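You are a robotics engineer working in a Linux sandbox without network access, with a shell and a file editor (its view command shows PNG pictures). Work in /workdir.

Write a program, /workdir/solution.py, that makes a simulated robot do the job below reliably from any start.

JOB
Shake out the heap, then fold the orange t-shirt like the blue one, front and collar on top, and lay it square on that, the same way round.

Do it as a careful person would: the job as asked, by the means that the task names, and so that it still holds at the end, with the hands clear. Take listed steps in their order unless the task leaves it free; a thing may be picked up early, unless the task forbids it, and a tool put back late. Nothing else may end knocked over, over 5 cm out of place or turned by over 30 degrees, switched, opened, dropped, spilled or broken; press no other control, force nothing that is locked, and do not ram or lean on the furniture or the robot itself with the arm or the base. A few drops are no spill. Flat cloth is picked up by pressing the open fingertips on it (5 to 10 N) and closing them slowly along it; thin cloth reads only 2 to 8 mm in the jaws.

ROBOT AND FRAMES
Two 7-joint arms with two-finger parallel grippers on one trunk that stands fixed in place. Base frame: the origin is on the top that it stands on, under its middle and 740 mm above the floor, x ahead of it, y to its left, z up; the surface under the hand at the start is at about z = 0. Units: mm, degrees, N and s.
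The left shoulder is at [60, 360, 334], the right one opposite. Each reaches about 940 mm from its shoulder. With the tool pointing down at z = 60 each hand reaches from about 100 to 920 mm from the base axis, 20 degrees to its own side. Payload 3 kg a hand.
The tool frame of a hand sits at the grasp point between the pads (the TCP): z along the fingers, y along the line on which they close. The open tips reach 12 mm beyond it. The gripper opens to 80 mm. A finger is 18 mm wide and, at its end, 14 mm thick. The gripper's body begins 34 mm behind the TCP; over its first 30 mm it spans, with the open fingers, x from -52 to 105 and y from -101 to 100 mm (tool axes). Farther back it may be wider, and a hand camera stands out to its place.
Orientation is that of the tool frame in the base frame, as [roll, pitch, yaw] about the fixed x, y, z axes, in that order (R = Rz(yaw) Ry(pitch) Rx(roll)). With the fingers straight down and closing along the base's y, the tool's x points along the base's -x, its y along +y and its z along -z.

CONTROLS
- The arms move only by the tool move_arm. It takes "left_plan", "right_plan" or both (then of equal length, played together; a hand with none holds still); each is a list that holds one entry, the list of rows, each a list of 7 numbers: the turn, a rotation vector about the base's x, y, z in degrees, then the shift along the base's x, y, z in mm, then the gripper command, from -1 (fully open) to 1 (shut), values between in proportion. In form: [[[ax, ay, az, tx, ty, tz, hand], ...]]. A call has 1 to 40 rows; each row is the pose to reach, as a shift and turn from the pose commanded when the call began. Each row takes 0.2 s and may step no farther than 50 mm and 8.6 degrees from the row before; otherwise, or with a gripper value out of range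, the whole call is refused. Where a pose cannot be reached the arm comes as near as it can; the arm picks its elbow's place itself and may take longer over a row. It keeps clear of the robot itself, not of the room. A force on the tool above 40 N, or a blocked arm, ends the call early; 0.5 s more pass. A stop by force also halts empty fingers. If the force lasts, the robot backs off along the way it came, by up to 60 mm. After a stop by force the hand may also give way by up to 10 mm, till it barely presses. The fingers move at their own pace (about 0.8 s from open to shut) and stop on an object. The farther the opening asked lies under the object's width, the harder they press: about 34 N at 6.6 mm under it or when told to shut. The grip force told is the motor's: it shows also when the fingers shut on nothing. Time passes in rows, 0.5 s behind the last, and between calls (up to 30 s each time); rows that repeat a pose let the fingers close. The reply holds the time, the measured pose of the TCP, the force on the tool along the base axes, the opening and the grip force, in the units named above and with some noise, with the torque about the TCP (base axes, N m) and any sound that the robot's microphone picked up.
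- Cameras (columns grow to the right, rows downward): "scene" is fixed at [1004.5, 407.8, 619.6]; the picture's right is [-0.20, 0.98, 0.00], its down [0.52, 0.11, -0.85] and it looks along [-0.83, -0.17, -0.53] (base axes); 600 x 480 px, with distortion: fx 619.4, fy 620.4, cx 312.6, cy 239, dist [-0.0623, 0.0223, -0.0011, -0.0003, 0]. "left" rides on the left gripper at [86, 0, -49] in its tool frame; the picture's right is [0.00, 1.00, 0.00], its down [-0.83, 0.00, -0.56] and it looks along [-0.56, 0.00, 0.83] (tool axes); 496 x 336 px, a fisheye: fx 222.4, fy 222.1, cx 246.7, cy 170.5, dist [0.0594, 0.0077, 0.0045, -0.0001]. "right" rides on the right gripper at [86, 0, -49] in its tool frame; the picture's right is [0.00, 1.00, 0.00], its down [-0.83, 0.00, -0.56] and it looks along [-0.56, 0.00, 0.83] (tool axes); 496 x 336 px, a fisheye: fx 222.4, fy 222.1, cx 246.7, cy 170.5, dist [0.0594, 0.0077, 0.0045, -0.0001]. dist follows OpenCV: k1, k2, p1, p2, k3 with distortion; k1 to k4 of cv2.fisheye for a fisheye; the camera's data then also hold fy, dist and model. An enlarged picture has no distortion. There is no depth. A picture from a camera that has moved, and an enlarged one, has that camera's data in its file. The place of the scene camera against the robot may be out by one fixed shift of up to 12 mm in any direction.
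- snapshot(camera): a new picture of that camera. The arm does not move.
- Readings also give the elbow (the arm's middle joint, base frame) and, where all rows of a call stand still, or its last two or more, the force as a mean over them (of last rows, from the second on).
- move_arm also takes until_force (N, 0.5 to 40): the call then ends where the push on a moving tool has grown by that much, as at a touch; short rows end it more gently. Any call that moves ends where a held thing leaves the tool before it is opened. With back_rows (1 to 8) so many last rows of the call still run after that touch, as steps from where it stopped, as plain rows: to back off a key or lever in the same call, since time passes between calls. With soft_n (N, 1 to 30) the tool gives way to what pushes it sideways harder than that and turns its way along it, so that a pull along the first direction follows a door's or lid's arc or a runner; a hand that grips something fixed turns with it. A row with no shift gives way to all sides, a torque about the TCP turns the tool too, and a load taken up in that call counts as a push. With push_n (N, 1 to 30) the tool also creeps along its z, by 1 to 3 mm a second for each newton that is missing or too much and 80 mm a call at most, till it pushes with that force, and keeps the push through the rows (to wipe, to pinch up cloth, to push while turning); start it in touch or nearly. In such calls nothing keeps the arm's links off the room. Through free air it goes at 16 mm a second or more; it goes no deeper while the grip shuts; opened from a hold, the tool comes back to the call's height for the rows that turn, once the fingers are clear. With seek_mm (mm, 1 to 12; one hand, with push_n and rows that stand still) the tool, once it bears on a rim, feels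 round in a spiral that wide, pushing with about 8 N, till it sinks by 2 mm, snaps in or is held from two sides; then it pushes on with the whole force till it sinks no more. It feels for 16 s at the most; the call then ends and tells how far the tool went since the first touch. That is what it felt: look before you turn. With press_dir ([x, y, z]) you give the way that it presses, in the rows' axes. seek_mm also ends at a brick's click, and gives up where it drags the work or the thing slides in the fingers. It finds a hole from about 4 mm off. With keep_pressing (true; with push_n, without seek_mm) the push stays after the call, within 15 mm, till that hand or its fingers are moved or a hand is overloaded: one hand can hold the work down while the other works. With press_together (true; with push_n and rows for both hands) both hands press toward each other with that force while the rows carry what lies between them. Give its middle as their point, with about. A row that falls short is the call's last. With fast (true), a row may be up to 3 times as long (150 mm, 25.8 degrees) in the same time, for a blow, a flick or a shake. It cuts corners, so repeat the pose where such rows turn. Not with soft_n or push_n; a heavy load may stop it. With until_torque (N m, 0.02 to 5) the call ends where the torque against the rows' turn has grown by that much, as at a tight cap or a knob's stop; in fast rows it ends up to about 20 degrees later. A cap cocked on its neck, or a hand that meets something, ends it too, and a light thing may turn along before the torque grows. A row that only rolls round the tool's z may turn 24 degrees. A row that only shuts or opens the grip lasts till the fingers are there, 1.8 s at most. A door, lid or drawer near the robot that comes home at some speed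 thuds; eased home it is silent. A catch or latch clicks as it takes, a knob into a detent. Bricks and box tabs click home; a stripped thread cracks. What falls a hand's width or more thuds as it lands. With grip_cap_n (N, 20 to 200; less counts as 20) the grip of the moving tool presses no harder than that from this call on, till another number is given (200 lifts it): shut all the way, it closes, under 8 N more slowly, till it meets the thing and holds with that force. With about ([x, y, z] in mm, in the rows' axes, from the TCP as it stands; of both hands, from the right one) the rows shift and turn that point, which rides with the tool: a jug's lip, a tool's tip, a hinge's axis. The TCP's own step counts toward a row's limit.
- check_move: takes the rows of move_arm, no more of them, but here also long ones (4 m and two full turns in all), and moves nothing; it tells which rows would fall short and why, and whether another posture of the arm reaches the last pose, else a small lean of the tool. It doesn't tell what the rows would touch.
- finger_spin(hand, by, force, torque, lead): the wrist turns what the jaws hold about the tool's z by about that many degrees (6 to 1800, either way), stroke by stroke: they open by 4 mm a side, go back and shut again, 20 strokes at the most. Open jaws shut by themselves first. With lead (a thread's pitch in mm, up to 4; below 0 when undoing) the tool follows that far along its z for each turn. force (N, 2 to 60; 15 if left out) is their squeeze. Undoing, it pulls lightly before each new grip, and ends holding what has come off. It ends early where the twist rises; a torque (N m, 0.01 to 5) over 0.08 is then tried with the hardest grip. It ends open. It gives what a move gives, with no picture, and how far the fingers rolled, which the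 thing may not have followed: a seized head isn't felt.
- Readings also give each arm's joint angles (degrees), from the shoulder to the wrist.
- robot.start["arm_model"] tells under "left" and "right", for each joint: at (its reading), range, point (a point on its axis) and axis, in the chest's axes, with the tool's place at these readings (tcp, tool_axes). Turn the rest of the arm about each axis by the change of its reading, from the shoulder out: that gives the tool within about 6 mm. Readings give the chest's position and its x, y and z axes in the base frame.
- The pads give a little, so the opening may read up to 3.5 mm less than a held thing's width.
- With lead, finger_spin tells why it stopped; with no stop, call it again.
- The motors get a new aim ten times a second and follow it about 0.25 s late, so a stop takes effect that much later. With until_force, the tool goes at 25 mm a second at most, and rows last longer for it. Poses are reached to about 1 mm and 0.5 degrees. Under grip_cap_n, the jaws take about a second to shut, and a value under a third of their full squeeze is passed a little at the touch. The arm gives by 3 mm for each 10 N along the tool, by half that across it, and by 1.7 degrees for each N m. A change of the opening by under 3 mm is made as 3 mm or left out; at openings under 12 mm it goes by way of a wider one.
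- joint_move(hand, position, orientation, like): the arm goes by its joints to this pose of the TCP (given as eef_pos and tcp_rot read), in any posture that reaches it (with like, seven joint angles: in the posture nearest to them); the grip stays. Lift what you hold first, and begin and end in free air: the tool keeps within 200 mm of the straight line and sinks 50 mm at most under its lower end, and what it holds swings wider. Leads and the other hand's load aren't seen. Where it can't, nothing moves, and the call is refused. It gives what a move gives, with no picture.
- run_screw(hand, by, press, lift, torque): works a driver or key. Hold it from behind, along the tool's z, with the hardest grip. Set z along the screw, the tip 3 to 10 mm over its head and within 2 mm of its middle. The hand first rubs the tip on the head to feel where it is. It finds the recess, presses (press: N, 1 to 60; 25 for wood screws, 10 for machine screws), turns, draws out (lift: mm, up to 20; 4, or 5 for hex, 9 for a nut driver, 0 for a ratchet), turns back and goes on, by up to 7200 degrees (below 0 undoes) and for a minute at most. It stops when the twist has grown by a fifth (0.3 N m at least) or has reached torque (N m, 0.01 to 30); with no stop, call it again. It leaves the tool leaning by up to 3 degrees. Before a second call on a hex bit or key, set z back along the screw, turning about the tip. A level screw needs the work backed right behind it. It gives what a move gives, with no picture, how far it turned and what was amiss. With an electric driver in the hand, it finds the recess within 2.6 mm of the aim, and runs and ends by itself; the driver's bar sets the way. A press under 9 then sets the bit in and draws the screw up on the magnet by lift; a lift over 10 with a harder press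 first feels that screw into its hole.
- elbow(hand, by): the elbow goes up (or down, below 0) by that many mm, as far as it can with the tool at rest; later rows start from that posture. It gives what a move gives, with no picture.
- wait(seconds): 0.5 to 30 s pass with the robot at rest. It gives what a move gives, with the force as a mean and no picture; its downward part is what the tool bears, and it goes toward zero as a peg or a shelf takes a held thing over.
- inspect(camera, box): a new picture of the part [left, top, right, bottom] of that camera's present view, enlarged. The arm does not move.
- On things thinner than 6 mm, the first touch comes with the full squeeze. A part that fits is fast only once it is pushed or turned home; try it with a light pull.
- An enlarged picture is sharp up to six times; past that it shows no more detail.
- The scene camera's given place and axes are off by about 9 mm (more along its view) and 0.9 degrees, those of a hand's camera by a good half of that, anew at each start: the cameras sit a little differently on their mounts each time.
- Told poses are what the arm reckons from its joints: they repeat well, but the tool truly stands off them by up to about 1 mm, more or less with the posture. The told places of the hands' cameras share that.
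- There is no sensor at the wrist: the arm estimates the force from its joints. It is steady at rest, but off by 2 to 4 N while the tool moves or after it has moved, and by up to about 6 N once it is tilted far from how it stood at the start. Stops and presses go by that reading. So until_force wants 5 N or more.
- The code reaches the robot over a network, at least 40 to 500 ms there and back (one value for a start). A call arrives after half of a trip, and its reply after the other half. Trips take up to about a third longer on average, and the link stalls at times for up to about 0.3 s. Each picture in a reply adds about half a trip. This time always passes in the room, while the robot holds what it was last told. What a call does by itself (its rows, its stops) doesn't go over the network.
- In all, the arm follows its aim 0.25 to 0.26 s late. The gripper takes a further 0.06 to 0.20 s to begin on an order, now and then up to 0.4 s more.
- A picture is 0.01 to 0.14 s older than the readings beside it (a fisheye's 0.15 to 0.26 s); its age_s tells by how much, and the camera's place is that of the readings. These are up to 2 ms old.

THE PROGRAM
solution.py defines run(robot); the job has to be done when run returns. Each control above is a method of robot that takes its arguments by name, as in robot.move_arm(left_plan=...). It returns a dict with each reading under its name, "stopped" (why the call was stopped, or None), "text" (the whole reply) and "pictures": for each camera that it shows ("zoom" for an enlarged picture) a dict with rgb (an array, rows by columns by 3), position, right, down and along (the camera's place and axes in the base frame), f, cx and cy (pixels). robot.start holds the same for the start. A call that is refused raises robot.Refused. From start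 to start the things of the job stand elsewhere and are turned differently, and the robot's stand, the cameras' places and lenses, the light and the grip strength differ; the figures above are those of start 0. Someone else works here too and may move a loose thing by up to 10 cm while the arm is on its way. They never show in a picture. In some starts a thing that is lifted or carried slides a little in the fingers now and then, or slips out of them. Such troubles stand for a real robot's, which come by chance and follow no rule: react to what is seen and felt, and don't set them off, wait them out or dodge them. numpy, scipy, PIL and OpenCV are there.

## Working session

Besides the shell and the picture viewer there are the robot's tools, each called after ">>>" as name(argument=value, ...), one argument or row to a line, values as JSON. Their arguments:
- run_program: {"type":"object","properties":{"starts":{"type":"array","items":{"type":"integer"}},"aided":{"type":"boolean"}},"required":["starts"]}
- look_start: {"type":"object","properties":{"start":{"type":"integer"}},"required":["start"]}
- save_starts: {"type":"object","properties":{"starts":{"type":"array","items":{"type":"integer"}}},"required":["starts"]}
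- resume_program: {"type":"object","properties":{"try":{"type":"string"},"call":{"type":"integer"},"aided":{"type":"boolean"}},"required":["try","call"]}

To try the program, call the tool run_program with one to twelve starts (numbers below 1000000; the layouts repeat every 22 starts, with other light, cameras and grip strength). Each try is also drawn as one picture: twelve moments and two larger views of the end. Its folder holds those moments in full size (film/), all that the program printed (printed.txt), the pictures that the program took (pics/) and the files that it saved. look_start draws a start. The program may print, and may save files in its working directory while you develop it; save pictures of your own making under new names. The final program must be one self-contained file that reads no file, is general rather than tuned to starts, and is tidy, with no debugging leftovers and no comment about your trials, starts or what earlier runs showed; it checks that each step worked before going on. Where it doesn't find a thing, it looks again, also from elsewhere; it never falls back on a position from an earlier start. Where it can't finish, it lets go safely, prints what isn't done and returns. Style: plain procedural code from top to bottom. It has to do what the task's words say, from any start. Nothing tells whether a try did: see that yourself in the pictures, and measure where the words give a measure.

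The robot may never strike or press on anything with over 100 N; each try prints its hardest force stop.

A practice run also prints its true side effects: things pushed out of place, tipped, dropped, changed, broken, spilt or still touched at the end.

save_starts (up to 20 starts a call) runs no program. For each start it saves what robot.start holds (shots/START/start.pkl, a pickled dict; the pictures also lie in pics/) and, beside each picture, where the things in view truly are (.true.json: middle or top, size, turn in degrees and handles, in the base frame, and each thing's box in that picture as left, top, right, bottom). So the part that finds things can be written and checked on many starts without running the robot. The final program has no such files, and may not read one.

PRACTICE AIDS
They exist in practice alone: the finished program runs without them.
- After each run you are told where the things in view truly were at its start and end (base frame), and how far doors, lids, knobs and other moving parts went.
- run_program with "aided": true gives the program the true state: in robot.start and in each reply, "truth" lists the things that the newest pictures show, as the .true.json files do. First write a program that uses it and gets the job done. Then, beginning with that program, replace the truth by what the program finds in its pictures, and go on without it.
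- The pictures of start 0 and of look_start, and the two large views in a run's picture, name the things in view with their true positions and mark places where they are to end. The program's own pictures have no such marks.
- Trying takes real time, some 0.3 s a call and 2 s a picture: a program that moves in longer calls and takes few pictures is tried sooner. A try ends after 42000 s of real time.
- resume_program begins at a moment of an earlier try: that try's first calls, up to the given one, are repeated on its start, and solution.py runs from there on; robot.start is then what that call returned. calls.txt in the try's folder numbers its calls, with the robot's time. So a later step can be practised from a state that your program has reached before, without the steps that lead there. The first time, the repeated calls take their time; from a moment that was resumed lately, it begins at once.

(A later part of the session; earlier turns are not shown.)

```bash
cd /workdir && cat dev/parts/5_spread.py
```

```text
# ---------------------------------------------------------------- shaking out

def shake_and_lay(ways):
    """Lifts the held shirt, shakes it and lays its free end out flat; the hands keep their hold."""
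    scene["lay"] = None, None
    travel({})
    lift({h: way[0] for h, way in ways.items()}, 90)
    go({h: way[[2, 1] * 3 + [0] * 5] for h, way in ways.items()}, 135)
    go({h: way[3:-1] for h, way in ways.items()})
    scene["shirt"] = np.mean([flat(way[4:]) for way in ways.values()])
    check_hold(ways)


def lay_in_line(h):
    """Lays the shirt that hangs from this hand in a line, with its lowest tip toward the other hand."""
    end, away, laid = spots(np.arange(160, 401, 20), SIDE[h] * np.arange(20, 261, 20),
                            -90 * SIDE[h] + np.arange(-45, 46, 7.5), 270)
    frame = (end + away * laid, away)
    cost = crowding(frame, [100 + 70j, -300 + 70j]) / 2 + 2 * awkward(OTHER[h], place(frame, 66)) + awkward(h, end) / 2
    cost += abs(frame[0] - 280 + 50j * SIDE[h]) / 3
    k, ways = best_lay([h], frame, laid, cost, TIP_DROP)
    shake_and_lay(ways)
    return part_of(frame, k)


def toward_trunk(lengths, aside):
    """Candidates for a lay with both hands that ends before the trunk: frames, lengths and costs."""
    end, away, laid = spots(np.arange(110, 321, 15), np.arange(-aside, aside + 1, 15), np.arange(-45, 46, 7.5), lengths)
    return (end + away * laid, away), laid, lengths.max() - laid + 0.15 * pair_cost((end, away), 130j)


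def look_ahead(lay):
    """What the two hands that hold the shirt see of its laid end, each on its side; the strip between is filled in."""
    q, hand = local(lay, GRID), local(lay, flat(now["left"]))
    grid = place(lay, q.real + 1j * np.where(q.imag > 0, 1, -1) * np.maximum(abs(q.imag), 45))
    left, right = (from_above(corrected(p), height(grid) + 4, grid) for p in snap(HANDS))
    colours = np.where(q.imag[..., None] * hand.imag > 0, left, right)
    colours[q.real < hand.real + 25] = np.nan
    return find_shirt(colours)


def lay_by_tips(span):
    """Lays out what hangs below the two held tips; gives the frame of that and what the hands see of it."""
    frame, laid, cost = toward_trunk(np.array([120, 135, 150]), 90)
    cost += crowding(frame, [28, 28 + 150j, -90 + 170j, -190 + 170j]) + pair_cost(frame, -30 + 128j)
    cost += 2 * abs(np.angle(frame[1], deg=True)) + abs(frame[0].imag) / 2
    k, ways = best_lay(HANDS, frame, laid, cost, TIPS_DROP, span)
    shake_and_lay(ways)
    return part_of(frame, k), look_ahead(part_of(frame, k))


def lay_way(frame, size=190, span=2 * GRIP_ASIDE, rolls=None):
    """The two hands' way that lays the folded shirt of this length on a pile in this frame, collar first."""
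    origin, direction = np.asarray(frame[0])[..., None], np.asarray(frame[1])[..., None]
    share = np.array([1, 1, 1, 0.5, 0, 0])
    along = size * (share - 0.5) + [42, 42, -8, 16, 40, 22]
    z = scene["pile_top"] + size * share + [33, -7, -27, 16, 58, 38]
    tilt = pose(0, 0, 0, -direction * TILT * np.array([0, 0, 0, 0.3, 0.75, 1]))
    ways = holding(HANDS, origin + direction * along, z, pair_angle(direction / 1j), span + 3, rolls)
    return {h: way + tilt for h, way in ways.items()}


def plan_hem_lay():
    """The best lay by the hem (its frame, its length and the hands' way), and where it needs the pile.

    The shirt lies either clear of the pile or with its neck on the pile's middle.
    The cost tells how well the hands will then get at sleeves, hem, waist and pile.
    """
    frame, laid, cost = toward_trunk(np.arange(HEM_ROOM - 45, HEM_ROOM + 1, 15), 180)
    half, pile = [-55, 8 + 72j, -35 + 195j, -85 + 220j, -170 + 195j, -250 + 145j], scene["pile"]
    cost += pair_cost(frame, -160 + 62j) + pair_cost(frame, -40 + 62j) - 0.4 * (HEM_ROOM - laid)
    cost += sum(4 * over(315 - abs(place(frame, -328 + 62j * SIDE[h]) - SHOULDER[h])) for h in HANDS)
    for sleeve in (-102 + 170j, -102 - 170j):
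        cost += np.minimum(*(awkward(h, place(frame, sleeve)) for h in HANDS))
    beside = crowding(frame, half) + 1.3 * over(35 - off_pile(frame[0])) + 20 * over(3 - room(lay_way(pile)).min())
    turned = -heading(np.clip(np.angle(-pile[1], deg=True), -62, 62))
    slide = abs(place(frame, 15) - pile[0])
    upon = crowding(frame, half, False) + PILE_COST + slide / 2 + 3 * over(400 * abs(turned - pile[1]) - slide - 20)
    upon += (slide > PILE_SLACK) * (SLIDE_COST + 10 * over(outside(scene["table"], place(frame, 15)) + 90))
    best = np.argsort(cost + np.minimum(beside, upon))[:400]
    frame, on_pile = (frame[0][best], frame[1][best]), (upon < beside)[best]
    grips = holding(HANDS, place(frame, -332 + 12 * on_pile), 0, pair_angle(1j * frame[1]), 2 * GRIP_ASIDE)
    cost = (cost + np.minimum(beside, upon))[best] + 12 * over(6 - pinch_room(grips, 28, frame[1]))
    cost += on_pile * 10 * over(10 - room(lay_way((place(frame, 15), turned))).min(-1))
    k, ways = best_lay(HANDS, frame, laid[best], cost, HEM_DROP + scene["pile_top"] * on_pile, HEM_SPAN, 220)
    return (part_of(frame, k), laid[best][k], ways), (place(frame, 15)[k], turned) if on_pile[k] else pile


def lay_by_hem(grips, inward, lay, laid, ways):
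    """Takes the hem's corners and lays the whole shirt out with its collar away from the robot."""
    pinch(grips, 28, inward)
    shake_and_lay(ways)
    taut = HEM_DROP - 22 - 0.7 * height(place(lay, -35), 5)
    back = min(laid - 12, taut)
    ends = holding(HANDS, place(lay, -np.array([back, laid])), 30, pair_angle(1j * lay[1]), HEM_SPAN)
    for h, (end, last) in ends.items():
        lean = lean_of(leaned(h, last))
        ends[h] = pose(flat(end), 20 + 0.42 * abs(lean), end[3], lean)
    go(ends)
    let_go(HANDS, -lay[1], 24, min(laid - 12 - back, 48))
    scene["lay"] = "by the hem", lay


def best_grip(h, spot, inward):
    """A grip for this spot, across the inward direction if there is room for that, and its margin."""
    grips = holding([h], spot, 0, GRIP_ANGLES)
    spare = pinch_room(grips, 40)
    k = np.argmax(np.minimum(spare, 20) - abs(GRIP_ANGLES - 90) / 30 + 5 * abs((heading(GRIP_ANGLES) / inward).real))
    return {h: grips[h][k]}, spare[k]


def take(hands, spot, inward):
    """Pinches this spot with the first of these hands that has room; gives that hand."""
    for h in hands:
        grip, spare = best_grip(h, spot, inward)
        if spare > 0:
            pinch(grip, 40)
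            return h
    raise RuntimeError("the shirt is out of reach")


def just_inside(shirt, tip):
    """A spot on the cloth just inside this point of its outline, and the direction that leads there."""
    inward = unit(GRID[shirt["mask"] & (abs(GRID - tip) < 45)].mean() - tip)
    return tip + 24 * inward, inward


def outermost(shirt, frame, around, outward, within):
    """The outline's outermost point near this place of the frame."""
    points = local(frame, shirt["edge"][0])
    return shirt["edge"][0][np.argmax((points / outward).real - 100 * over(abs(points - around) - within))]


def best_fit(shirt, model, directions):
    frame = fits(shirt["edge"], model, directions, 1)[0]
    return matched(shirt["edge"], model, frame).mean(), frame


def face_up(shirt, around):
    return np.sum(abs(shirt["print"] - around) < 70) * CELL**2 > 600


def edge_along(shirt, frame, start, direction):
    """How far the cloth reaches from a point of the frame in this direction."""
    steps = np.arange(0, 400.0)
    on_cloth = value_at(shirt["mask"], place(frame, start + direction * steps))
    return steps[on_cloth.argmin()]


def pair_grips(shirt, frame, asides, inset):
    """Grips for both hands at these places across the frame, just inside the far edge, and their inward direction."""
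    left, right = (place(frame, 1j * s - 70 - inset + edge_along(shirt, frame, 1j * s - 70, 1)) for s in asides)
    return holding(HANDS, (left + right) / 2, 0, pair_angle(left - right), abs(left - right)), 1j * unit(left - right)


def hem_fit(shirt, lay):
    return best_fit(shirt, pattern(HEM), lay[1] * heading(np.arange(-36, 37, 3)))


def flat_hem(shirt, lay):
    """The grips for the hem's corners and their inward direction, if the hem lies flat there; else None."""
    share, frame = hem_fit(shirt, lay)
    if share < 0.68 or area(shirt["mask"]) < 39000:
        return None
    asides = [side * (np.clip(edge_along(shirt, frame, -24, 1j * side), 125, 160) - 18) for side in (1, -1)]
    grips, inward = pair_grips(shirt, frame, asides, 32)
    return (grips, inward) if pinch_room(grips, 28, inward) > -3 else None


def nearest_first(spot):
    return sorted(HANDS, key=lambda h: awkward(h, spot) + abs(spot - SHOULDER[h]) / 20)


def take_tip(shirt, merit):
    """Takes the shirt by the point of its outline with the most merit, if that is a sound place to pinch."""
    points, normals = shirt["edge"]
    inside = points - 24 * normals
    unsound = over(outside(scene["table"], points) + 30) + 3 * over(40 - abs(off_pile(inside) - 5))
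    unsound += np.minimum(*(awkward(h, inside) for h in HANDS))
    luck = now["dice"].uniform(0, 1 + 40 * scene["hitches"], len(points))
    spot, inward = just_inside(shirt, points[np.argmax(merit - unsound + luck)])
    take(nearest_first(spot), spot, inward)


def take_sleeve(shirt, frame, crosswise):
    """Takes the shirt that lies in this frame by a sleeve. Taken crosswise, it will come to lie the other side up."""
    choices = []
    for h in HANDS:
        side = 1j * SIDE[h] * (-1 if crosswise else 1)
        spot, inward = just_inside(shirt, outermost(shirt, frame, -120 + 185 * side, side, 70))
        choices.append((min(best_grip(h, spot, inward)[1], 20) + abs(local(frame, spot).imag) / 5, h, spot, inward))
    _, h, spot, inward = max(choices, key=lambda c: c[0])
    take([h], spot, inward)


def pass_on(h):
    """Lays out the shirt that hangs from this hand and takes its lowest tip. If both then hold a tip, goes on with both."""
    line = lay_in_line(h)
    shirt = glance(line[0])
    if shirt is None:
        raise RuntimeError("the shirt is out of sight")
    tip = outermost(shirt, line, -80, 1, 220)
    spot, inward = just_inside(shirt, tip)
    if local(line, tip).real > -15 and best_grip(OTHER[h], spot, inward)[1] > 0:
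        return spread(take([OTHER[h]], spot, inward))
    set_down([h])
    take(nearest_first(spot), spot, inward)


def spread(newest):
    """Trades the two held tips for the corners that hang lowest, till the hem lies flat before the hands."""
    span = TIPS_SPAN
    for trades in range(4):
        lay, shirt = lay_by_tips(span)
        if shirt is None:
            break
        if hem_fit(shirt, lay)[0] > 0.75:
            set_down(HANDS)
            return scene.update(lay=("by two tips", lay))
        points = local(lay, shirt["edge"][0])
        corner = np.argmax(points.real + 0.55 * abs(points.imag) - 9 * over(-105 - points.real))
        h = HANDS[int(points[corner].imag < 0)]
        spot, inward = just_inside(shirt, shirt["edge"][0][corner])
        if trades == 3 or best_grip(h, spot, inward)[1] <= 0:
            break
        set_down([h])
        newest = take([h], spot, inward)
        between = np.hypot(TIPS_DROP + points[corner].real - 24, span / 2 + abs(points[corner].imag))
        span = np.clip(between - 30, 200, TIPS_SPAN)
    set_down([OTHER[newest]])
```

```bash
cd /workdir && cat dev/parts/6_fold.py; cat dev/hooks.py dev/once.py dev/ed.py
```

```text
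# ---------------------------------------------------------------- folding

def widths(shirt, frame, places):
    """How far the cloth reaches to the left and to the right at these places of its length."""
    return np.array([[edge_along(shirt, frame, t, 1j * side) for t in places] for side in (1, -1)])


def top_of(shirt, lay):
    """The frame of a shirt that was laid by its hem, and whether it lies flat."""
    model = pattern(TOP + [-165 + 170j, -175 + 143j, -330 + 143j])
    model = part_of(model, (abs(model[0].imag) < 110) | (model[0].real < -180))
    _, frame = best_fit(shirt, model, lay[1] * heading(np.arange(-6, 7, 2)))
    shoulders = matched(shirt["edge"], model, frame)[model[0].real > -58].mean()
    return frame, shoulders > 0.55 and widths(shirt, frame, (-90, -120)).min() > 110


def pair(left, right, z=0):
    """Poses of the two shut hands at these places."""
    return holding(HANDS, (left + right) / 2, z, pair_angle(left - right), abs(left - right))


def page_turn(start, goal, last, rise):
    """Places and heights along a half circle that ends so high above what lies at the goal."""
    sweep = np.linspace(0, np.pi, 7)[1:]
    z = np.interp(sweep, [0, np.pi], [height(start, 5) + 18, height(goal) + last]) + min(0.39 * abs(goal - start), rise) * np.sin(sweep)
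    return start + (goal - start) * (1 - np.cos(sweep)) / 2, z


def turn_flap(choices, inward):
    """Pinches an edge and turns it inward like a page. False if there is no room for that.

    A choice is a cost and one move (start, goal, lean) for each hand that takes part.
    """
    best = (-np.inf, None, None)
    for cost, moves in sorted(choices, key=lambda c: c[0]):
        if best[0] > 5 - cost:
            break
        for hands, *angles in itertools.product((HANDS, HANDS[::-1]), *[pair_angle(inward * np.array([1j, -1j]))] * len(moves)):
            grips, ways, effort = {}, {}, 0
            for h, angle, (start, goal, lean) in zip(hands, angles, moves):
                yaw = angle - 90 - 90 * SIDE[h]
                lean *= 1 if (lean / heading(yaw)).real > 0 else 0.6
                grips[h], ways[h] = pose(start, 0, yaw, lean), pose(*page_turn(start, goal, 30, 60), yaw, lean)
                effort += abs(angle - 90) / 50 + awkward(h, start) / 20 + abs(start - SHOULDER[h]) / 100
            spare = min(pinch_room(grips, 28, inward), room(ways).min(), 20)
            if spare > -5:
                best = max(best, (spare - 5 * over(-spare) - cost - effort / len(moves), grips, ways), key=lambda c: c[0])
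    _, grips, ways = best
    if grips is None:
        return False
    pinch(grips, 28, inward)
    go(ways)
    check_hold(grips)
    let_go(grips, inward, 30, 8, 15)
    return True


def fold_side(shirt, frame, side):
    """Folds a side across the back by its sleeve and its corner of the hem, or draws a folded sleeve farther in.

    A sleeve that looks short has a pleat in it, and one beside the pile has to climb it: both go the farther.
    """
    inward, sleeves = -1j * side * frame[1], []
    reaches, opposite = np.min([widths(shirt, frame, CHEST + off)[::side] for off in (-8, 8)], 0)
    line = FOLD_LINE + 5 * (opposite.max() < 135)
    for along, reach in zip(CHEST, reaches):
        for short in (0, 18, 36) if reach > 180 else (0, -10) if reaches.max() > 135 else (18, 30, 0):
            aside = reach - 32 - short
            if reaches.max() > 135:
                far = 2 * (aside + 2 - line) + 0.35 * over(217 - reach) + 0.25 * height(place(frame, along))
                cost = 0.5 * abs(short) + over(abs(along + 90) - 15)
            else:
                far, cost = 2 * (reach + 6 - line), 0.2 * abs(short - 18)
            start = place(frame, along + 1j * side * aside)
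            cost += reaches.max() - reach + 2 * over(outside(scene["table"], start) + 40)
            if reach > 0.85 * reaches.max():
                sleeves.append((cost, start, start + far * (inward + 0.04 * frame[1])))
    hem = near_end(shirt, frame, [110 * side], 34)[0].real
    aside = min(edge_along(shirt, frame, hem, 1j * side), 150) - 32
    choices = [(cost + 60, [(*sleeve, 0)]) for cost, *sleeve in sleeves]
    if hem < -270 and aside > 95:
        corner = place(frame, hem + 1j * side * np.array([aside, 2 * HEM_LINE - aside]))
        choices += [(cost + lean / 4, [(*sleeve, lean * frame[1]), (*corner, 0)]) for cost, *sleeve in sleeves for lean in (0, 20)]
    return turn_flap(choices, inward)


def fold_corner(shirt, frame, side, hem):
    """Lays a corner of the hem toward the hem's middle."""
    corner = outermost(shirt, frame, hem + 40 + 130j * side, unit(-0.6 + 1j * side), 90)
    start = corner + 34 * just_inside(shirt, corner)[1]
    goal = place(frame, hem + 22 + 1j * (10 * side + local(frame, corner).imag / 4))
    return turn_flap([(up, [(start + up * frame[1], goal + up * frame[1], 0)]) for up in (0, 15, 30)], -1j * side * frame[1])


def near_end(shirt, frame, asides, inset):
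    """Places in the frame, at these distances from its middle, so far inside the end that is toward the robot."""
    return np.array([1j * s - 100 + inset - edge_along(shirt, frame, 1j * s - 100, -1) for s in asides])


def fold_hem(shirt, frame, hem):
    """Pinches the hem's ends, with the flaps that lie on them, and lays it up to the collar."""
    choices = []
    for inset in range(30, 106, 15):
        left, right = widths(shirt, frame, hem + inset + np.array([-10, 0, 10])).mean(1)
        for shift in (0, -6, 6):
            span = max(left + right - 34, 124)
            ends = hem + inset + 1j * ((left - right) / 2 + shift + np.array([0.5, -0.5]) * span)
            start, goal = place(frame, np.array([ends.mean(), -2 * HALF - hem - inset - 14 + 1j * shift]))
            grips = pair(*place(frame, ends))
            ways = holding(HANDS, *page_turn(start, goal, 38, 150), pair_angle(1j * frame[1]), span + 2)
            spare = min(pinch_room(grips, 28, frame[1]), room(ways).min(), 4)
            choices.append((5 * spare - inset - 2 * abs(shift), spare, grips, ways))
    _, spare, grips, ways = max(choices, key=lambda c: c[0])
    if spare < -8:
        raise RuntimeError("the hem is out of reach")
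    pinch(grips, 28, frame[1])
    go(ways)
    check_hold(HANDS)
    let_go(HANDS, frame[1], 28)
    scene["shirt"] = place(frame, -100)


def turn_over(shirt, frame):
    """Clamps the folded shirt's fold with both hands, lifts it and lays it front up on the pile.

    One finger of each hand stands on the shirt, the other on the table behind it. The hands keep their distance
    and, where they can, their roll, so that the cloth between them stays smooth.
    """
    if off_pile(frame[0]) > 0:
        follow_pile([view_of(scene["pile"][0])])
    left, right = widths(shirt, frame, (45 - HALF, 60 - HALF)).mean(1)
    asides = (left - right) / 2 + np.array([1, -1]) * (np.clip((left + right) / 2 - 14, 62, GRIP_ASIDE) - 8)
    ends = near_end(shirt, frame, asides, 0) + [8j, -8j]
    size, span, angle = 10 - ends.real.mean(), abs(ends[0] - ends[1]), pair_angle((ends[0] - ends[1]) * frame[1])
    start, inward = place(frame, ends.mean() + 38), heading(angle - 90)
    grips = {h: grip + pose(0, 0, 0, -6 * inward) for h, grip in holding(HANDS, start, 0, angle, span, ROLLS).items()}
    first, last = pinch_room(grips, 46, inward), room(lay_way(scene["pile"], size, span, ROLLS[..., None])).min(-1)
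    change = abs(ROLLS[..., None] - ROLLS[:, None]).sum(0)
    cost = (over(10 - first) ** 2 + ROLLS.max(0))[:, None] + over(10 - last) ** 2 + 12 * change
    first, last = np.unravel_index(cost.argmin(), cost.shape)
    pinch({h: grip[first] for h, grip in grips.items()}, 46, inward, 3.5, 25)
    scene["lay"] = None, None
    up = holding(HANDS, start + inward * np.array([0, 22, 34]), np.array([70, 140, size + 55]), angle, span + 3, ROLLS[:, first])
    ways = lay_way(scene["pile"], size, span, ROLLS[:, last])
    share = np.linspace(0.25, 1, 4)
    middle = start + 34 * inward * (1 - share) + share * (flat(ways["left"][0] + ways["right"][0]) / 2 - start)
    rolls = ROLLS[:, [first]] * (1 - share) + ROLLS[:, [last]] * share
    there = holding(HANDS, middle, ways["left"][0, 2], angle + share * (ways["right"][0, 3] - angle), span + 3, rolls)
    go({h: np.vstack([up[h], there[h]]) for h in HANDS})
    follow_pile([corrected(p) for p in snap(HANDS)])
    scene["shirt"] = scene["pile"][0]
    go(lay_way(scene["pile"], size, span, ROLLS[:, last]))
    check_hold(HANDS)
    let_go(HANDS, -scene["pile"][1], 30, 22, 6)
    scene["lay"] = "folded", None


def squared(shirt, frame):
    """The frame, set anew on the top and the middle of a shirt whose sides are folded in."""
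    top = np.mean([edge_along(shirt, frame, aside - 100, 1) for aside in (40j, -40j)]) - 100
    left, right = np.median(widths(shirt, frame, np.arange(-50, -171, -15)), 1)
    return place(frame, top + 0.5j * (left - right)), frame[1]


def fold(shirt, frame):
    """Does the next fold of the shirt that lies face down in this frame. False if it no longer lends itself to that."""
    end = np.median(near_end(shirt, frame, (-35, 0, 35), 0).real)
    reaches = widths(shirt, frame, CHEST)
    scene["folds"] += 1
    if end > -140 or np.median(reaches, 1).min() < 45 or scene["folds"] > 9:
        return False
    wide = [side for side, reach in zip((1, -1), reaches) if (reach + np.clip(reaches.sum(0) - 175, 0, 14)).max() > 118]
    if end < -250 and scene["folds"] <= 4 and any(fold_side(shirt, frame, side) for side in wide):
        return True
    if reaches.sum(0).max() > 210:
        return False
    if end > -250:
        turn_over(shirt, frame)
        return True
    hem = widths(shirt, frame, end + np.arange(15, 90, 10)).max(1)
    flared = [side for side, reach in zip((1, -1), hem) if reach > 98 + 10 * scene["corners"]]
    if scene["corners"] < 2 and any([fold_corner(shirt, frame, side, end) for side in flared]):
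        scene["corners"] += 1
    else:
        frame = squared(shirt, frame)
        scene["lay"] = "face down", frame
        fold_hem(shirt, frame, np.median(near_end(shirt, frame, (-50, -35, 35, 50), 0).real))
    return True


def folded_frame(shirt, slack):
    """The frame of the shirt if it lies neatly folded, front up, else None."""
    if not face_up(shirt, shirt["middle"]) or not 0.7 < area(shirt["mask"]) / 32000 < 1.4:
        return None
    points, normals = shirt["edge"]
    turn = heading(cv2.minAreaRect(np.c_[points.real, points.imag].astype("f4"))[2]) * 1j ** np.arange(4)
    direction = turn[np.argmax(((shirt["middle"] - shirt["print"].mean()) / turn).real)]
    q = points / direction
    low, high = (np.percentile(q.real, k) + 1j * np.percentile(q.imag, k) for k in (2, 98))
    frame, size = ((low + high) / 2 * direction, direction), high - low
    filled = area(shirt["mask"]) / (size.real * size.imag)
    jutting = max((points / d).real.max() - np.median((points / d).real[(normals / d).real > 0.7]) for d in turn)
    print_at = local(frame, shirt["print"].mean())
    sized = max(abs(size.real - 199), abs(size.imag - 180)) < 22 + slack
    return frame if sized and filled > 0.84 - slack / 100 and jutting < 15 + slack and abs(print_at.imag) < 22 + slack else None


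def off_target(frame):
    """How far the folded shirt's corners are from where they belong."""
    corners = np.array([95 + 84j, 95 - 84j, -95 + 84j, -95 - 84j])
    miss = local(scene["pile"], place(frame, corners)) - corners
    return max(abs(miss.real).max(), abs(miss.imag).max())


# ---------------------------------------------------------------- the job

def advance():
    """Does the next step: with the shirt in a hand, or else after a look at it. True once it lies folded on the pile."""
    if shut_hands():
        return pass_on(shut_hands()[0])
    shirt = look() if scene["shirt"] is not None else None
    if shirt is None:
        scene["shirt"] = survey(now["dice"].uniform(-12, 12) if "camera_error" in scene else 0)
        return False
    how, frame = scene["lay"] if scene["hitches"] < 3 else (None, None)
    if how == "by two tips" and (grips := flat_hem(shirt, frame)):
        plan, needed = plan_hem_lay()
        if not push_pile(needed):
            lay_by_hem(*grips, *plan)
        return False
    if how == "by the hem":
        frame, lies_flat = top_of(shirt, frame)
        if face_up(shirt, place(frame, -145)) or not lies_flat:
            return take_sleeve(shirt, frame, face_up(shirt, place(frame, -145)))
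        how = "face down"
        scene.update(lay=(how, frame), folds=0, corners=0)
    if how == "face down" and fold(shirt, frame):
        return False
    if how == "folded" and (packet := folded_frame(shirt, 3 * bool(frame))):
        if frame:
            scene["pile"] = place(packet, frame[0]), packet[1] * frame[1]
        if off_target(packet) < 20 and shirt["blue beside"] < 400:
            scene["lay"] = how, (local(packet, scene["pile"][0]), scene["pile"][1] / packet[1])
            return not push_pile(scene.get("home", scene["pile"]))
    needed = plan_hem_lay()[1]
    way_clear = off_pile(shirt["edge"][0] - np.linspace(0, needed[0] - scene["pile"][0], 8)[:, None]).min() > 15
    if scene["hitches"] or not way_clear or not push_pile(needed):
        take_tip(shirt, abs(shirt["edge"][0] - shirt["middle"]))
    return False


def run(robot):
    scene.clear()
    scene.update(shirt=None, lay=(None, None), hitches=0)
    now.clear()
    now.update(robot=robot, reply=robot.start, dice=np.random.default_rng(0))
    take_bearings(HANDS)
    for _ in range(ROUNDS):
        try:
            if advance():
                print("The orange t-shirt lies folded on the blue one.")
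                return
            scene["hitches"] = 0
        except (RuntimeError, robot.Refused) as hitch:
            print("step broken off:", hitch)
            scene["hitches"] += 1
            recover(scene["hitches"] < 2)
            if scene["hitches"] > 7:
                break
    recover(False)
    print("Not done: the orange t-shirt does not lie neatly folded on the blue one.")


# ======== dev hooks
import os, time, pickle, traceback
_T0 = time.time(); _N = [0]
_MOCK = os.environ.get("MOCKDIR")
LIMIT = float(os.environ.get("LIMIT", 420))
def say(*a):
    with open("log.txt", "a") as f: f.write(" ".join(map(str, a)) + "\n")
print = say
def _c(p): return f"({p.real:.0f},{p.imag:.0f})"
def _f(fr): return _c(fr[0]) + f"@{np.angle(fr[1], deg=True):.0f}"
def _t(): return f"t={now['reply']['time']:.0f} c={_V.get('calls')}"
def _wrap(name, after=None, before=None):
    f = globals()[name]
    def g(*a, **k):
        try: before and before(*a, **k)
        except Exception: say("HOOK", traceback.format_exc()[-300:])
        r = f(*a, **k)
        try: after and after(r, *a, **k)
        except Exception: say("HOOK", traceback.format_exc()[-300:])
        return r
    globals()[name] = g
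_V = {"tag": "start", "tries": []}
def _tag(t): return lambda *a, **k: _V.update(tag=t)
def _save():
    if "im" in _V: cv2.imwrite(_V["name"], _V["im"][::-1, ::-1, ::-1])
def _px(p): q = (np.asarray(p) - _V["o"]) / 1.5; return np.stack([q.imag, q.real], -1).round().astype("i4")
def _dots(P, c):
    for q in _px(P): cv2.circle(_V["im"], tuple(map(int, q)), 0, c)
def _truth(key):
    return [t for t in _V.get("truth") or [] if key in t["name"]]
def _after_follow(r, pics):
    _V["pic"] = pics[0]
    if len(pics) > 1: _shot("hang"); say("   hang", _true_in((np.mean([flat(now[h]) for h in HANDS]), 1j * unit(flat(now["left"]) - flat(now["right"])))))
    if abs(_V.get("pile", 0) - scene["pile"][0]) > 4: say("   pile", _f(scene["pile"]), [(t["centre"], t.get("yaw")) for t in _truth("blue") + _truth("yellow")]); _V["pile"] = scene["pile"][0]
_wrap("follow_pile", _after_follow)
def _marks(sh):
    if sh: _dots(sh["edge"][0], (0, 255, 0))
    _dots(even_outline(place(scene["pile"], mirrored(FOLDED)))[0][::2], (255, 255, 255))
    if "last" in _V: _dots(place(_V["last"], np.r_[np.arange(-60, 61, 6) * 1j, -np.arange(0, 90, 6)]), (120, 120, 255))
    for t in _truth("orange"):
        if "own_corners" in t:
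            for k, q in enumerate(_px(flat(np.array(t["own_corners"] + [t["neck"]])))): cv2.putText(_V["im"], "o", (int(q[0]) - 4, int(q[1]) + 3), 0, 0.45, [(255, 0, 255), (255, 0, 255), (0, 0, 0), (0, 0, 0), (255, 255, 255)][k], 1)
    _save()
    if abs(_V.get("blue", 0) - (b := sum(flat(np.array(t["centre"])) for t in _truth("blue")))) > 3 and b: _V["blue"] = b; say("   blue at", _c(b), [t.get("yaw") for t in _truth("blue")])
def _after_look(sh, p, z=0):
    _N[0] += 1
    c = sh["middle"] if sh else p
    _V["o"] = c - 300 - 300j; g = _V["o"] + 1.5 * (np.arange(400)[:, None] + 1j * np.arange(400))
    _V["im"] = np.clip(np.exp(np.nan_to_num(from_above(_V["pic"], height(g) + 4, g))) * 1.4, 0, 255).astype("u1")
    _V["name"] = f"v_{_N[0]:02d}.png"
    pickle.dump({"pic": _V["pic"], "scene": dict(scene), "truth": _V.get("truth"), "last": _V.get("last"), "call0": _V.get("call0", 0), "now": {h: now[h] for h in HANDS}}, open(f"s_{_N[0]:02d}.pkl", "wb"))
    _marks(sh)
    say(f"L{_N[0]} {_t()} real={time.time()-_T0:.0f} step={_V['tag']}", sh and f"mid {_c(sh['middle'])} area {area(sh['mask'])/1000:.0f} print {len(sh['print'])*CELL**2:.0f} whole {sh['whole']} held {shut_hands()}")
_wrap("glance", _after_look)
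def _after_fit(r, sh, model, dirs):
    if r[0] > 0.62: _dots(place(r[1], model[0]), (80, 200, 255)); _save()
    say(f"   fit {len(model[0])} {r[0]:.2f} {_f(r[1])}")
_wrap("best_fit", _after_fit)
_wrap("top_of", lambda r, sh, lay: say("   top", _f((local(lay, r[0][0]), r[0][1] / lay[1])), r[1], widths(sh, r[0], (-60, -90, -120)).astype(int).tolist()))
def _before_pinch(grips, opening, inward=0, *a):
    if "im" in _V:
        for h, g in grips.items():
            d = 1j * heading(g[3]) * opening / 2; m = flat(g) - inward * opening / 2
            cv2.line(_V["im"], *[tuple(map(int, q)) for q in _px([m - d, m + d])], (255, 255, 0) if h == "left" else (0, 255, 255), 2)
        _save()
    _V["tries"] = []
def _hands(hs): return " ".join(f"{h[0]}{now[h][:6].round().astype(int).tolist()} op {now['reply'][h+'_opening']}" for h in hs)
_wrap("pinch", lambda r, grips, *a, **k: say("   pinch", _t(), _hands(grips), *_V["tries"]), _before_pinch)
def _after_go(r, ways, speed=45, may_stop=False, **k):
    R = now["reply"]
    if may_stop:
        h = list(ways)[0]; _V["tries"].append(f"[z{R[h+'_eef_pos'][2]} F{R[h+'_wrist_force'][2]:.0f}{' STOP' if R['stopped'] else ''}" if k else f"{R[h+'_opening']}{' STOP' if R['stopped'] else ''}]")
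    for h in ways:
        if not _MOCK:
            e = np.linalg.norm(arm_balls(h, now[h])[0][len(HAND_BALLS)] - R[h + "_elbow"])
            if e > 130 and abs(e - _V.get("e", 0)) > 30: _V["e"] = e; say("   elbow off", h, round(e), now[h].round().tolist(), R[h + "_joint angles"])
            q5 = R[h + "_joint angles"][4]
            if abs(q5) > 50 and abs(q5 - _V.get("q5" + h, 0)) > 25: _V["q5" + h] = q5; say("   wrist off", h, now[h].round().tolist(), R[h + "_joint angles"])
_wrap("go", _after_go)
def _after_best(r, hands, frame, laid, cost, drop, span=0, halt=999):
    _V["best"] = part_of(frame, r[0]), laid[r[0]], span, "hem" if halt < 999 else "line" if len(hands) == 1 else "tips"
_wrap("best_lay", _after_best)
def _after_lay(r, ways):
    fr, laid, span, tag = _V["best"]; _V["last"] = fr; _V["tag"] = tag
    say("   laid", tag, _f(fr), laid, f"span {span:.0f} off pile {off_pile(fr[0]):.0f}", _t(), _hands(ways))
def _after_tips(r, *a):
    lay, sh = r
    _N[0] += 1
    _V["o"] = place(lay, -70) - 300 - 300j; g = _V["o"] + 1.5 * (np.arange(400)[:, None] + 1j * np.arange(400))
    a, b = (from_above(corrected(p), height(g) + 4, g) for p in _V["snap"])
    _V["im"] = np.clip(np.exp(np.nan_to_num(np.where(local(lay, g)[..., None].imag > 0, a, b))) * 1.4, 0, 255).astype("u1")
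    _V["name"] = f"v_{_N[0]:02d}.png"
    pickle.dump({"pics": _V["snap"], "scene": dict(scene), "frame": lay, "truth": _V.get("truth"), "now": {h: now[h] for h in HANDS}}, open(f"m_{_N[0]:02d}.pkl", "wb"))
    _marks(sh)
    say(f"L{_N[0]} {_t()} real={time.time()-_T0:.0f} step=held", sh and f"area {area(sh['mask'])/1000:.0f} print {len(sh['print'])*CELL**2:.0f}", _true_in(lay))
_wrap("snap", lambda r, hs: _V.update(snap=r))
_wrap("flat_hem", lambda r, *a: r and say("   flat hem")); _wrap("take_sleeve", None, lambda sh, fr, c: say("   sleeve, crosswise", c))
_wrap("shake_and_lay", _after_lay)
_wrap("fold_side", None, _tag("sleeve")); _wrap("fold_corner", None, _tag("corner")); _wrap("fold_hem", None, _tag("half")); _wrap("turn_over", None, _tag("folded"))
def _shot(tag):
    if _MOCK or not _V.get("film"): return
    p = np.mean([now[h][:3] for h in shut_hands()], 0) - [0, 0, 120] if shut_hands() else in_space(scene["shirt"], 40)
    c = _V["scenecam"]; x, y, d = (p - c["position"]) @ camera_axes(c); r = min(c["f"] * (200 if shut_hands() else 160) / abs(d), 299)
    u, v = np.clip(c["cx"] + c["f"] * x / d, r, 600 - r), np.clip(c["cy"] + c["f"] * y / d, min(r, 240), 480 - min(r, 240))
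    try: z = now["robot"].inspect(camera="scene", box=[max(0, int(u - r)), max(0, int(v - r)), min(600, int(u + r)), min(480, int(v + r))])["pictures"]["zoom"]["rgb"]
    except now["robot"].Refused: return
    _V["k"] = _V.get("k", 0) + 1; cv2.imwrite(f"x_{_V['k']:02d}{tag}.png", z[..., ::-1])
_wrap("turn_over", lambda *a: _shot("done"))
def _after_push(r, goal):
    if r: _V["tag"] = "pushed"; _V["pile"] = 0; say("   pushed", _t(), "goal", _f(goal), "thought", _f(scene["pile"]), _hands(HANDS))
_wrap("push_pile", _after_push)
_wrap("let_go", None, lambda hs, *a, **k: say("   release", _t(), _hands(hs)))
_wrap("recover", None, lambda k: say("   recover", _t(), _hands(HANDS), _V.get("tries", "")) or _V.update(tag=_V["tag"].rstrip("X") + "X"))
_wrap("survey", lambda r, *a: say("survey", _t(), r, "pile" in scene and (_f(scene["pile"]), round(scene["pile_top"]), scene["table"][1].round().tolist(), scene["camera_error"].round(1).tolist())))
def _true_in(fr):
    return [np.round(np.c_[local(fr, flat(P)).real, local(fr, flat(P)).imag, P[:, 2]]).astype(int).tolist() for P in [np.array(t["own_corners"] + [t["neck"], t["centre"]]) for t in _truth("orange") if "own_corners" in t]]
def _shape_in(fr):
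    return [(np.round(np.c_[local(fr, flat(P)).real, local(fr, flat(P)).imag, P[:, 2]]).astype(int).tolist(), t["top_z"], t["lies_open"]) for t in _truth("orange") for P in [np.array(t["corners"])]]
_wrap("fold", None, lambda sh, fr: say("   widths", widths(sh, fr, range(-60, -361, -30)).astype(int).tolist(), _true_in(fr)))
def _packet(sh):
    points, normals = sh["edge"]
    turn = heading(cv2.minAreaRect(np.c_[points.real, points.imag].astype("f4"))[2]) * 1j ** np.arange(4)
    direction = turn[np.argmax(((sh["middle"] - (sh["print"].mean() if len(sh["print"]) else 0)) / turn).real)]
    q = points / direction
    low, high = (np.percentile(q.real, k) + 1j * np.percentile(q.imag, k) for k in (2, 98))
    jut = [round((points / d).real.max() - np.median((points / d).real[(normals / d).real > 0.7])) for d in direction * 1j ** np.arange(4)]
    return ((low + high) / 2 * direction, direction), high - low, jut
def _after_folded(r, sh, slack):
    fr, size, jut = _packet(sh); far = abs(fr[0] - scene["pile"][0]) > 100
    say("   folded", "OK" if r else "NO", "size", _c(size), "fill", round(area(sh["mask"]) / (size.real * size.imag), 2), "jut", jut, "at", _f((local(scene["pile"], fr[0]), fr[1] / scene["pile"][1])), round(off_target(fr)))
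    say("   true", _true_in(fr if far else scene["pile"]), _shape_in(fr if far else scene["pile"]), [(t["centre"], t.get("yaw")) for t in _truth("blue")], _f(scene["pile"]))
    if not _MOCK:
        z = now["robot"].inspect(camera=_V["pic"]["hand"], box=[178, 60, 318, 200])["pictures"]["zoom"]["rgb"]
        cv2.imwrite(f"z_{_N[0]:02d}.png", z[..., ::-1])
_wrap("folded_frame", _after_folded)
def _before_adv():
    if now["reply"]["time"] - now["robot"].start["time"] > LIMIT + 140 * (scene["lay"][0] in ("by the hem", "face down", "folded", "carried")): raise SystemExit
_wrap("advance", None, _before_adv)
_run = run
class _Spy:
    def __init__(s, r): s.r = r; s.start = r.start; s.Refused = r.Refused; _V["calls"] = 0
    def __getattr__(s, name):
        def f(**k):
            try: out = getattr(s.r, name)(**k)
            except s.Refused as e: say("   REFUSED", name, str(e)[:160], k.get("position", "")); raise
            _V["calls"] += 1
            if "short" in out.get("text", ""): say("   TEXT", out["text"][max(0, out["text"].index("short") - 60):][:260].replace("\n", " "))
            if name == "snapshot": _V["truth"] = out.get("truth")
            return out
        return f
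def run(robot):
    if "scene" in robot.start.get("pictures", {}): _V["scenecam"] = robot.start["pictures"]["scene"]; _V["film"] = True
    try: _run(_Spy(robot))
    except SystemExit: say("time limit")
    except Exception: say(traceback.format_exc()[-900:])
    say("end", _t(), f"real={time.time()-_T0:.0f}")
_go = go
def go(*a, **k):
    try: return _go(*a, **k)
    except RuntimeError as e:
        if "no room" in str(e):
            hs, m = now["m"][0]; i, j = np.unravel_index(m.argmin(), m.shape)
            say("   NOROOM", (["arms"] + [h + x for h in hs for x in ("near", "far", "twist", "wristpole", "base", "trunk", "pile")])[i], round(m.min()), f"row {j}/{m.shape[1]}", [f.name for f in traceback.extract_stack() if f.name not in ("g", "go")][-3:])
        raise
_wrap("lay_by_tips", _after_tips)
# practice only: stop after so many folds; slide home even a packet that the check rejects
FOLDS_WANTED = 1
_wrap("turn_over", lambda *a: _V.update(folds=_V.get("folds", 0) + 1))
def _enough(*a):
    if _V.get("folds", 0) >= FOLDS_WANTED: raise SystemExit
_wrap("take_tip", None, _enough)
_strict = folded_frame
def folded_frame(sh, slack):
    return _strict(sh, slack) or _packet(sh)[0]
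def sub(f,a,b):
    f='/workdir/dev/parts/'+f if not f.startswith('/') else f
    import glob; f=glob.glob(f+'*')[0]
    s=open(f).read(); assert s.count(a)==1,(f,a,s.count(a)); open(f,'w').write(s.replace(a,b))
def between(f,a,b,new):
    import glob; f=glob.glob('/workdir/dev/parts/'+f+'*')[0]
    s=open(f).read(); assert s.count(a)==1,(a,s.count(a)); i=s.index(a); j=s.index(b,i+1) if b else len(s); open(f,'w').write(s[:i]+new+s[j:])
```

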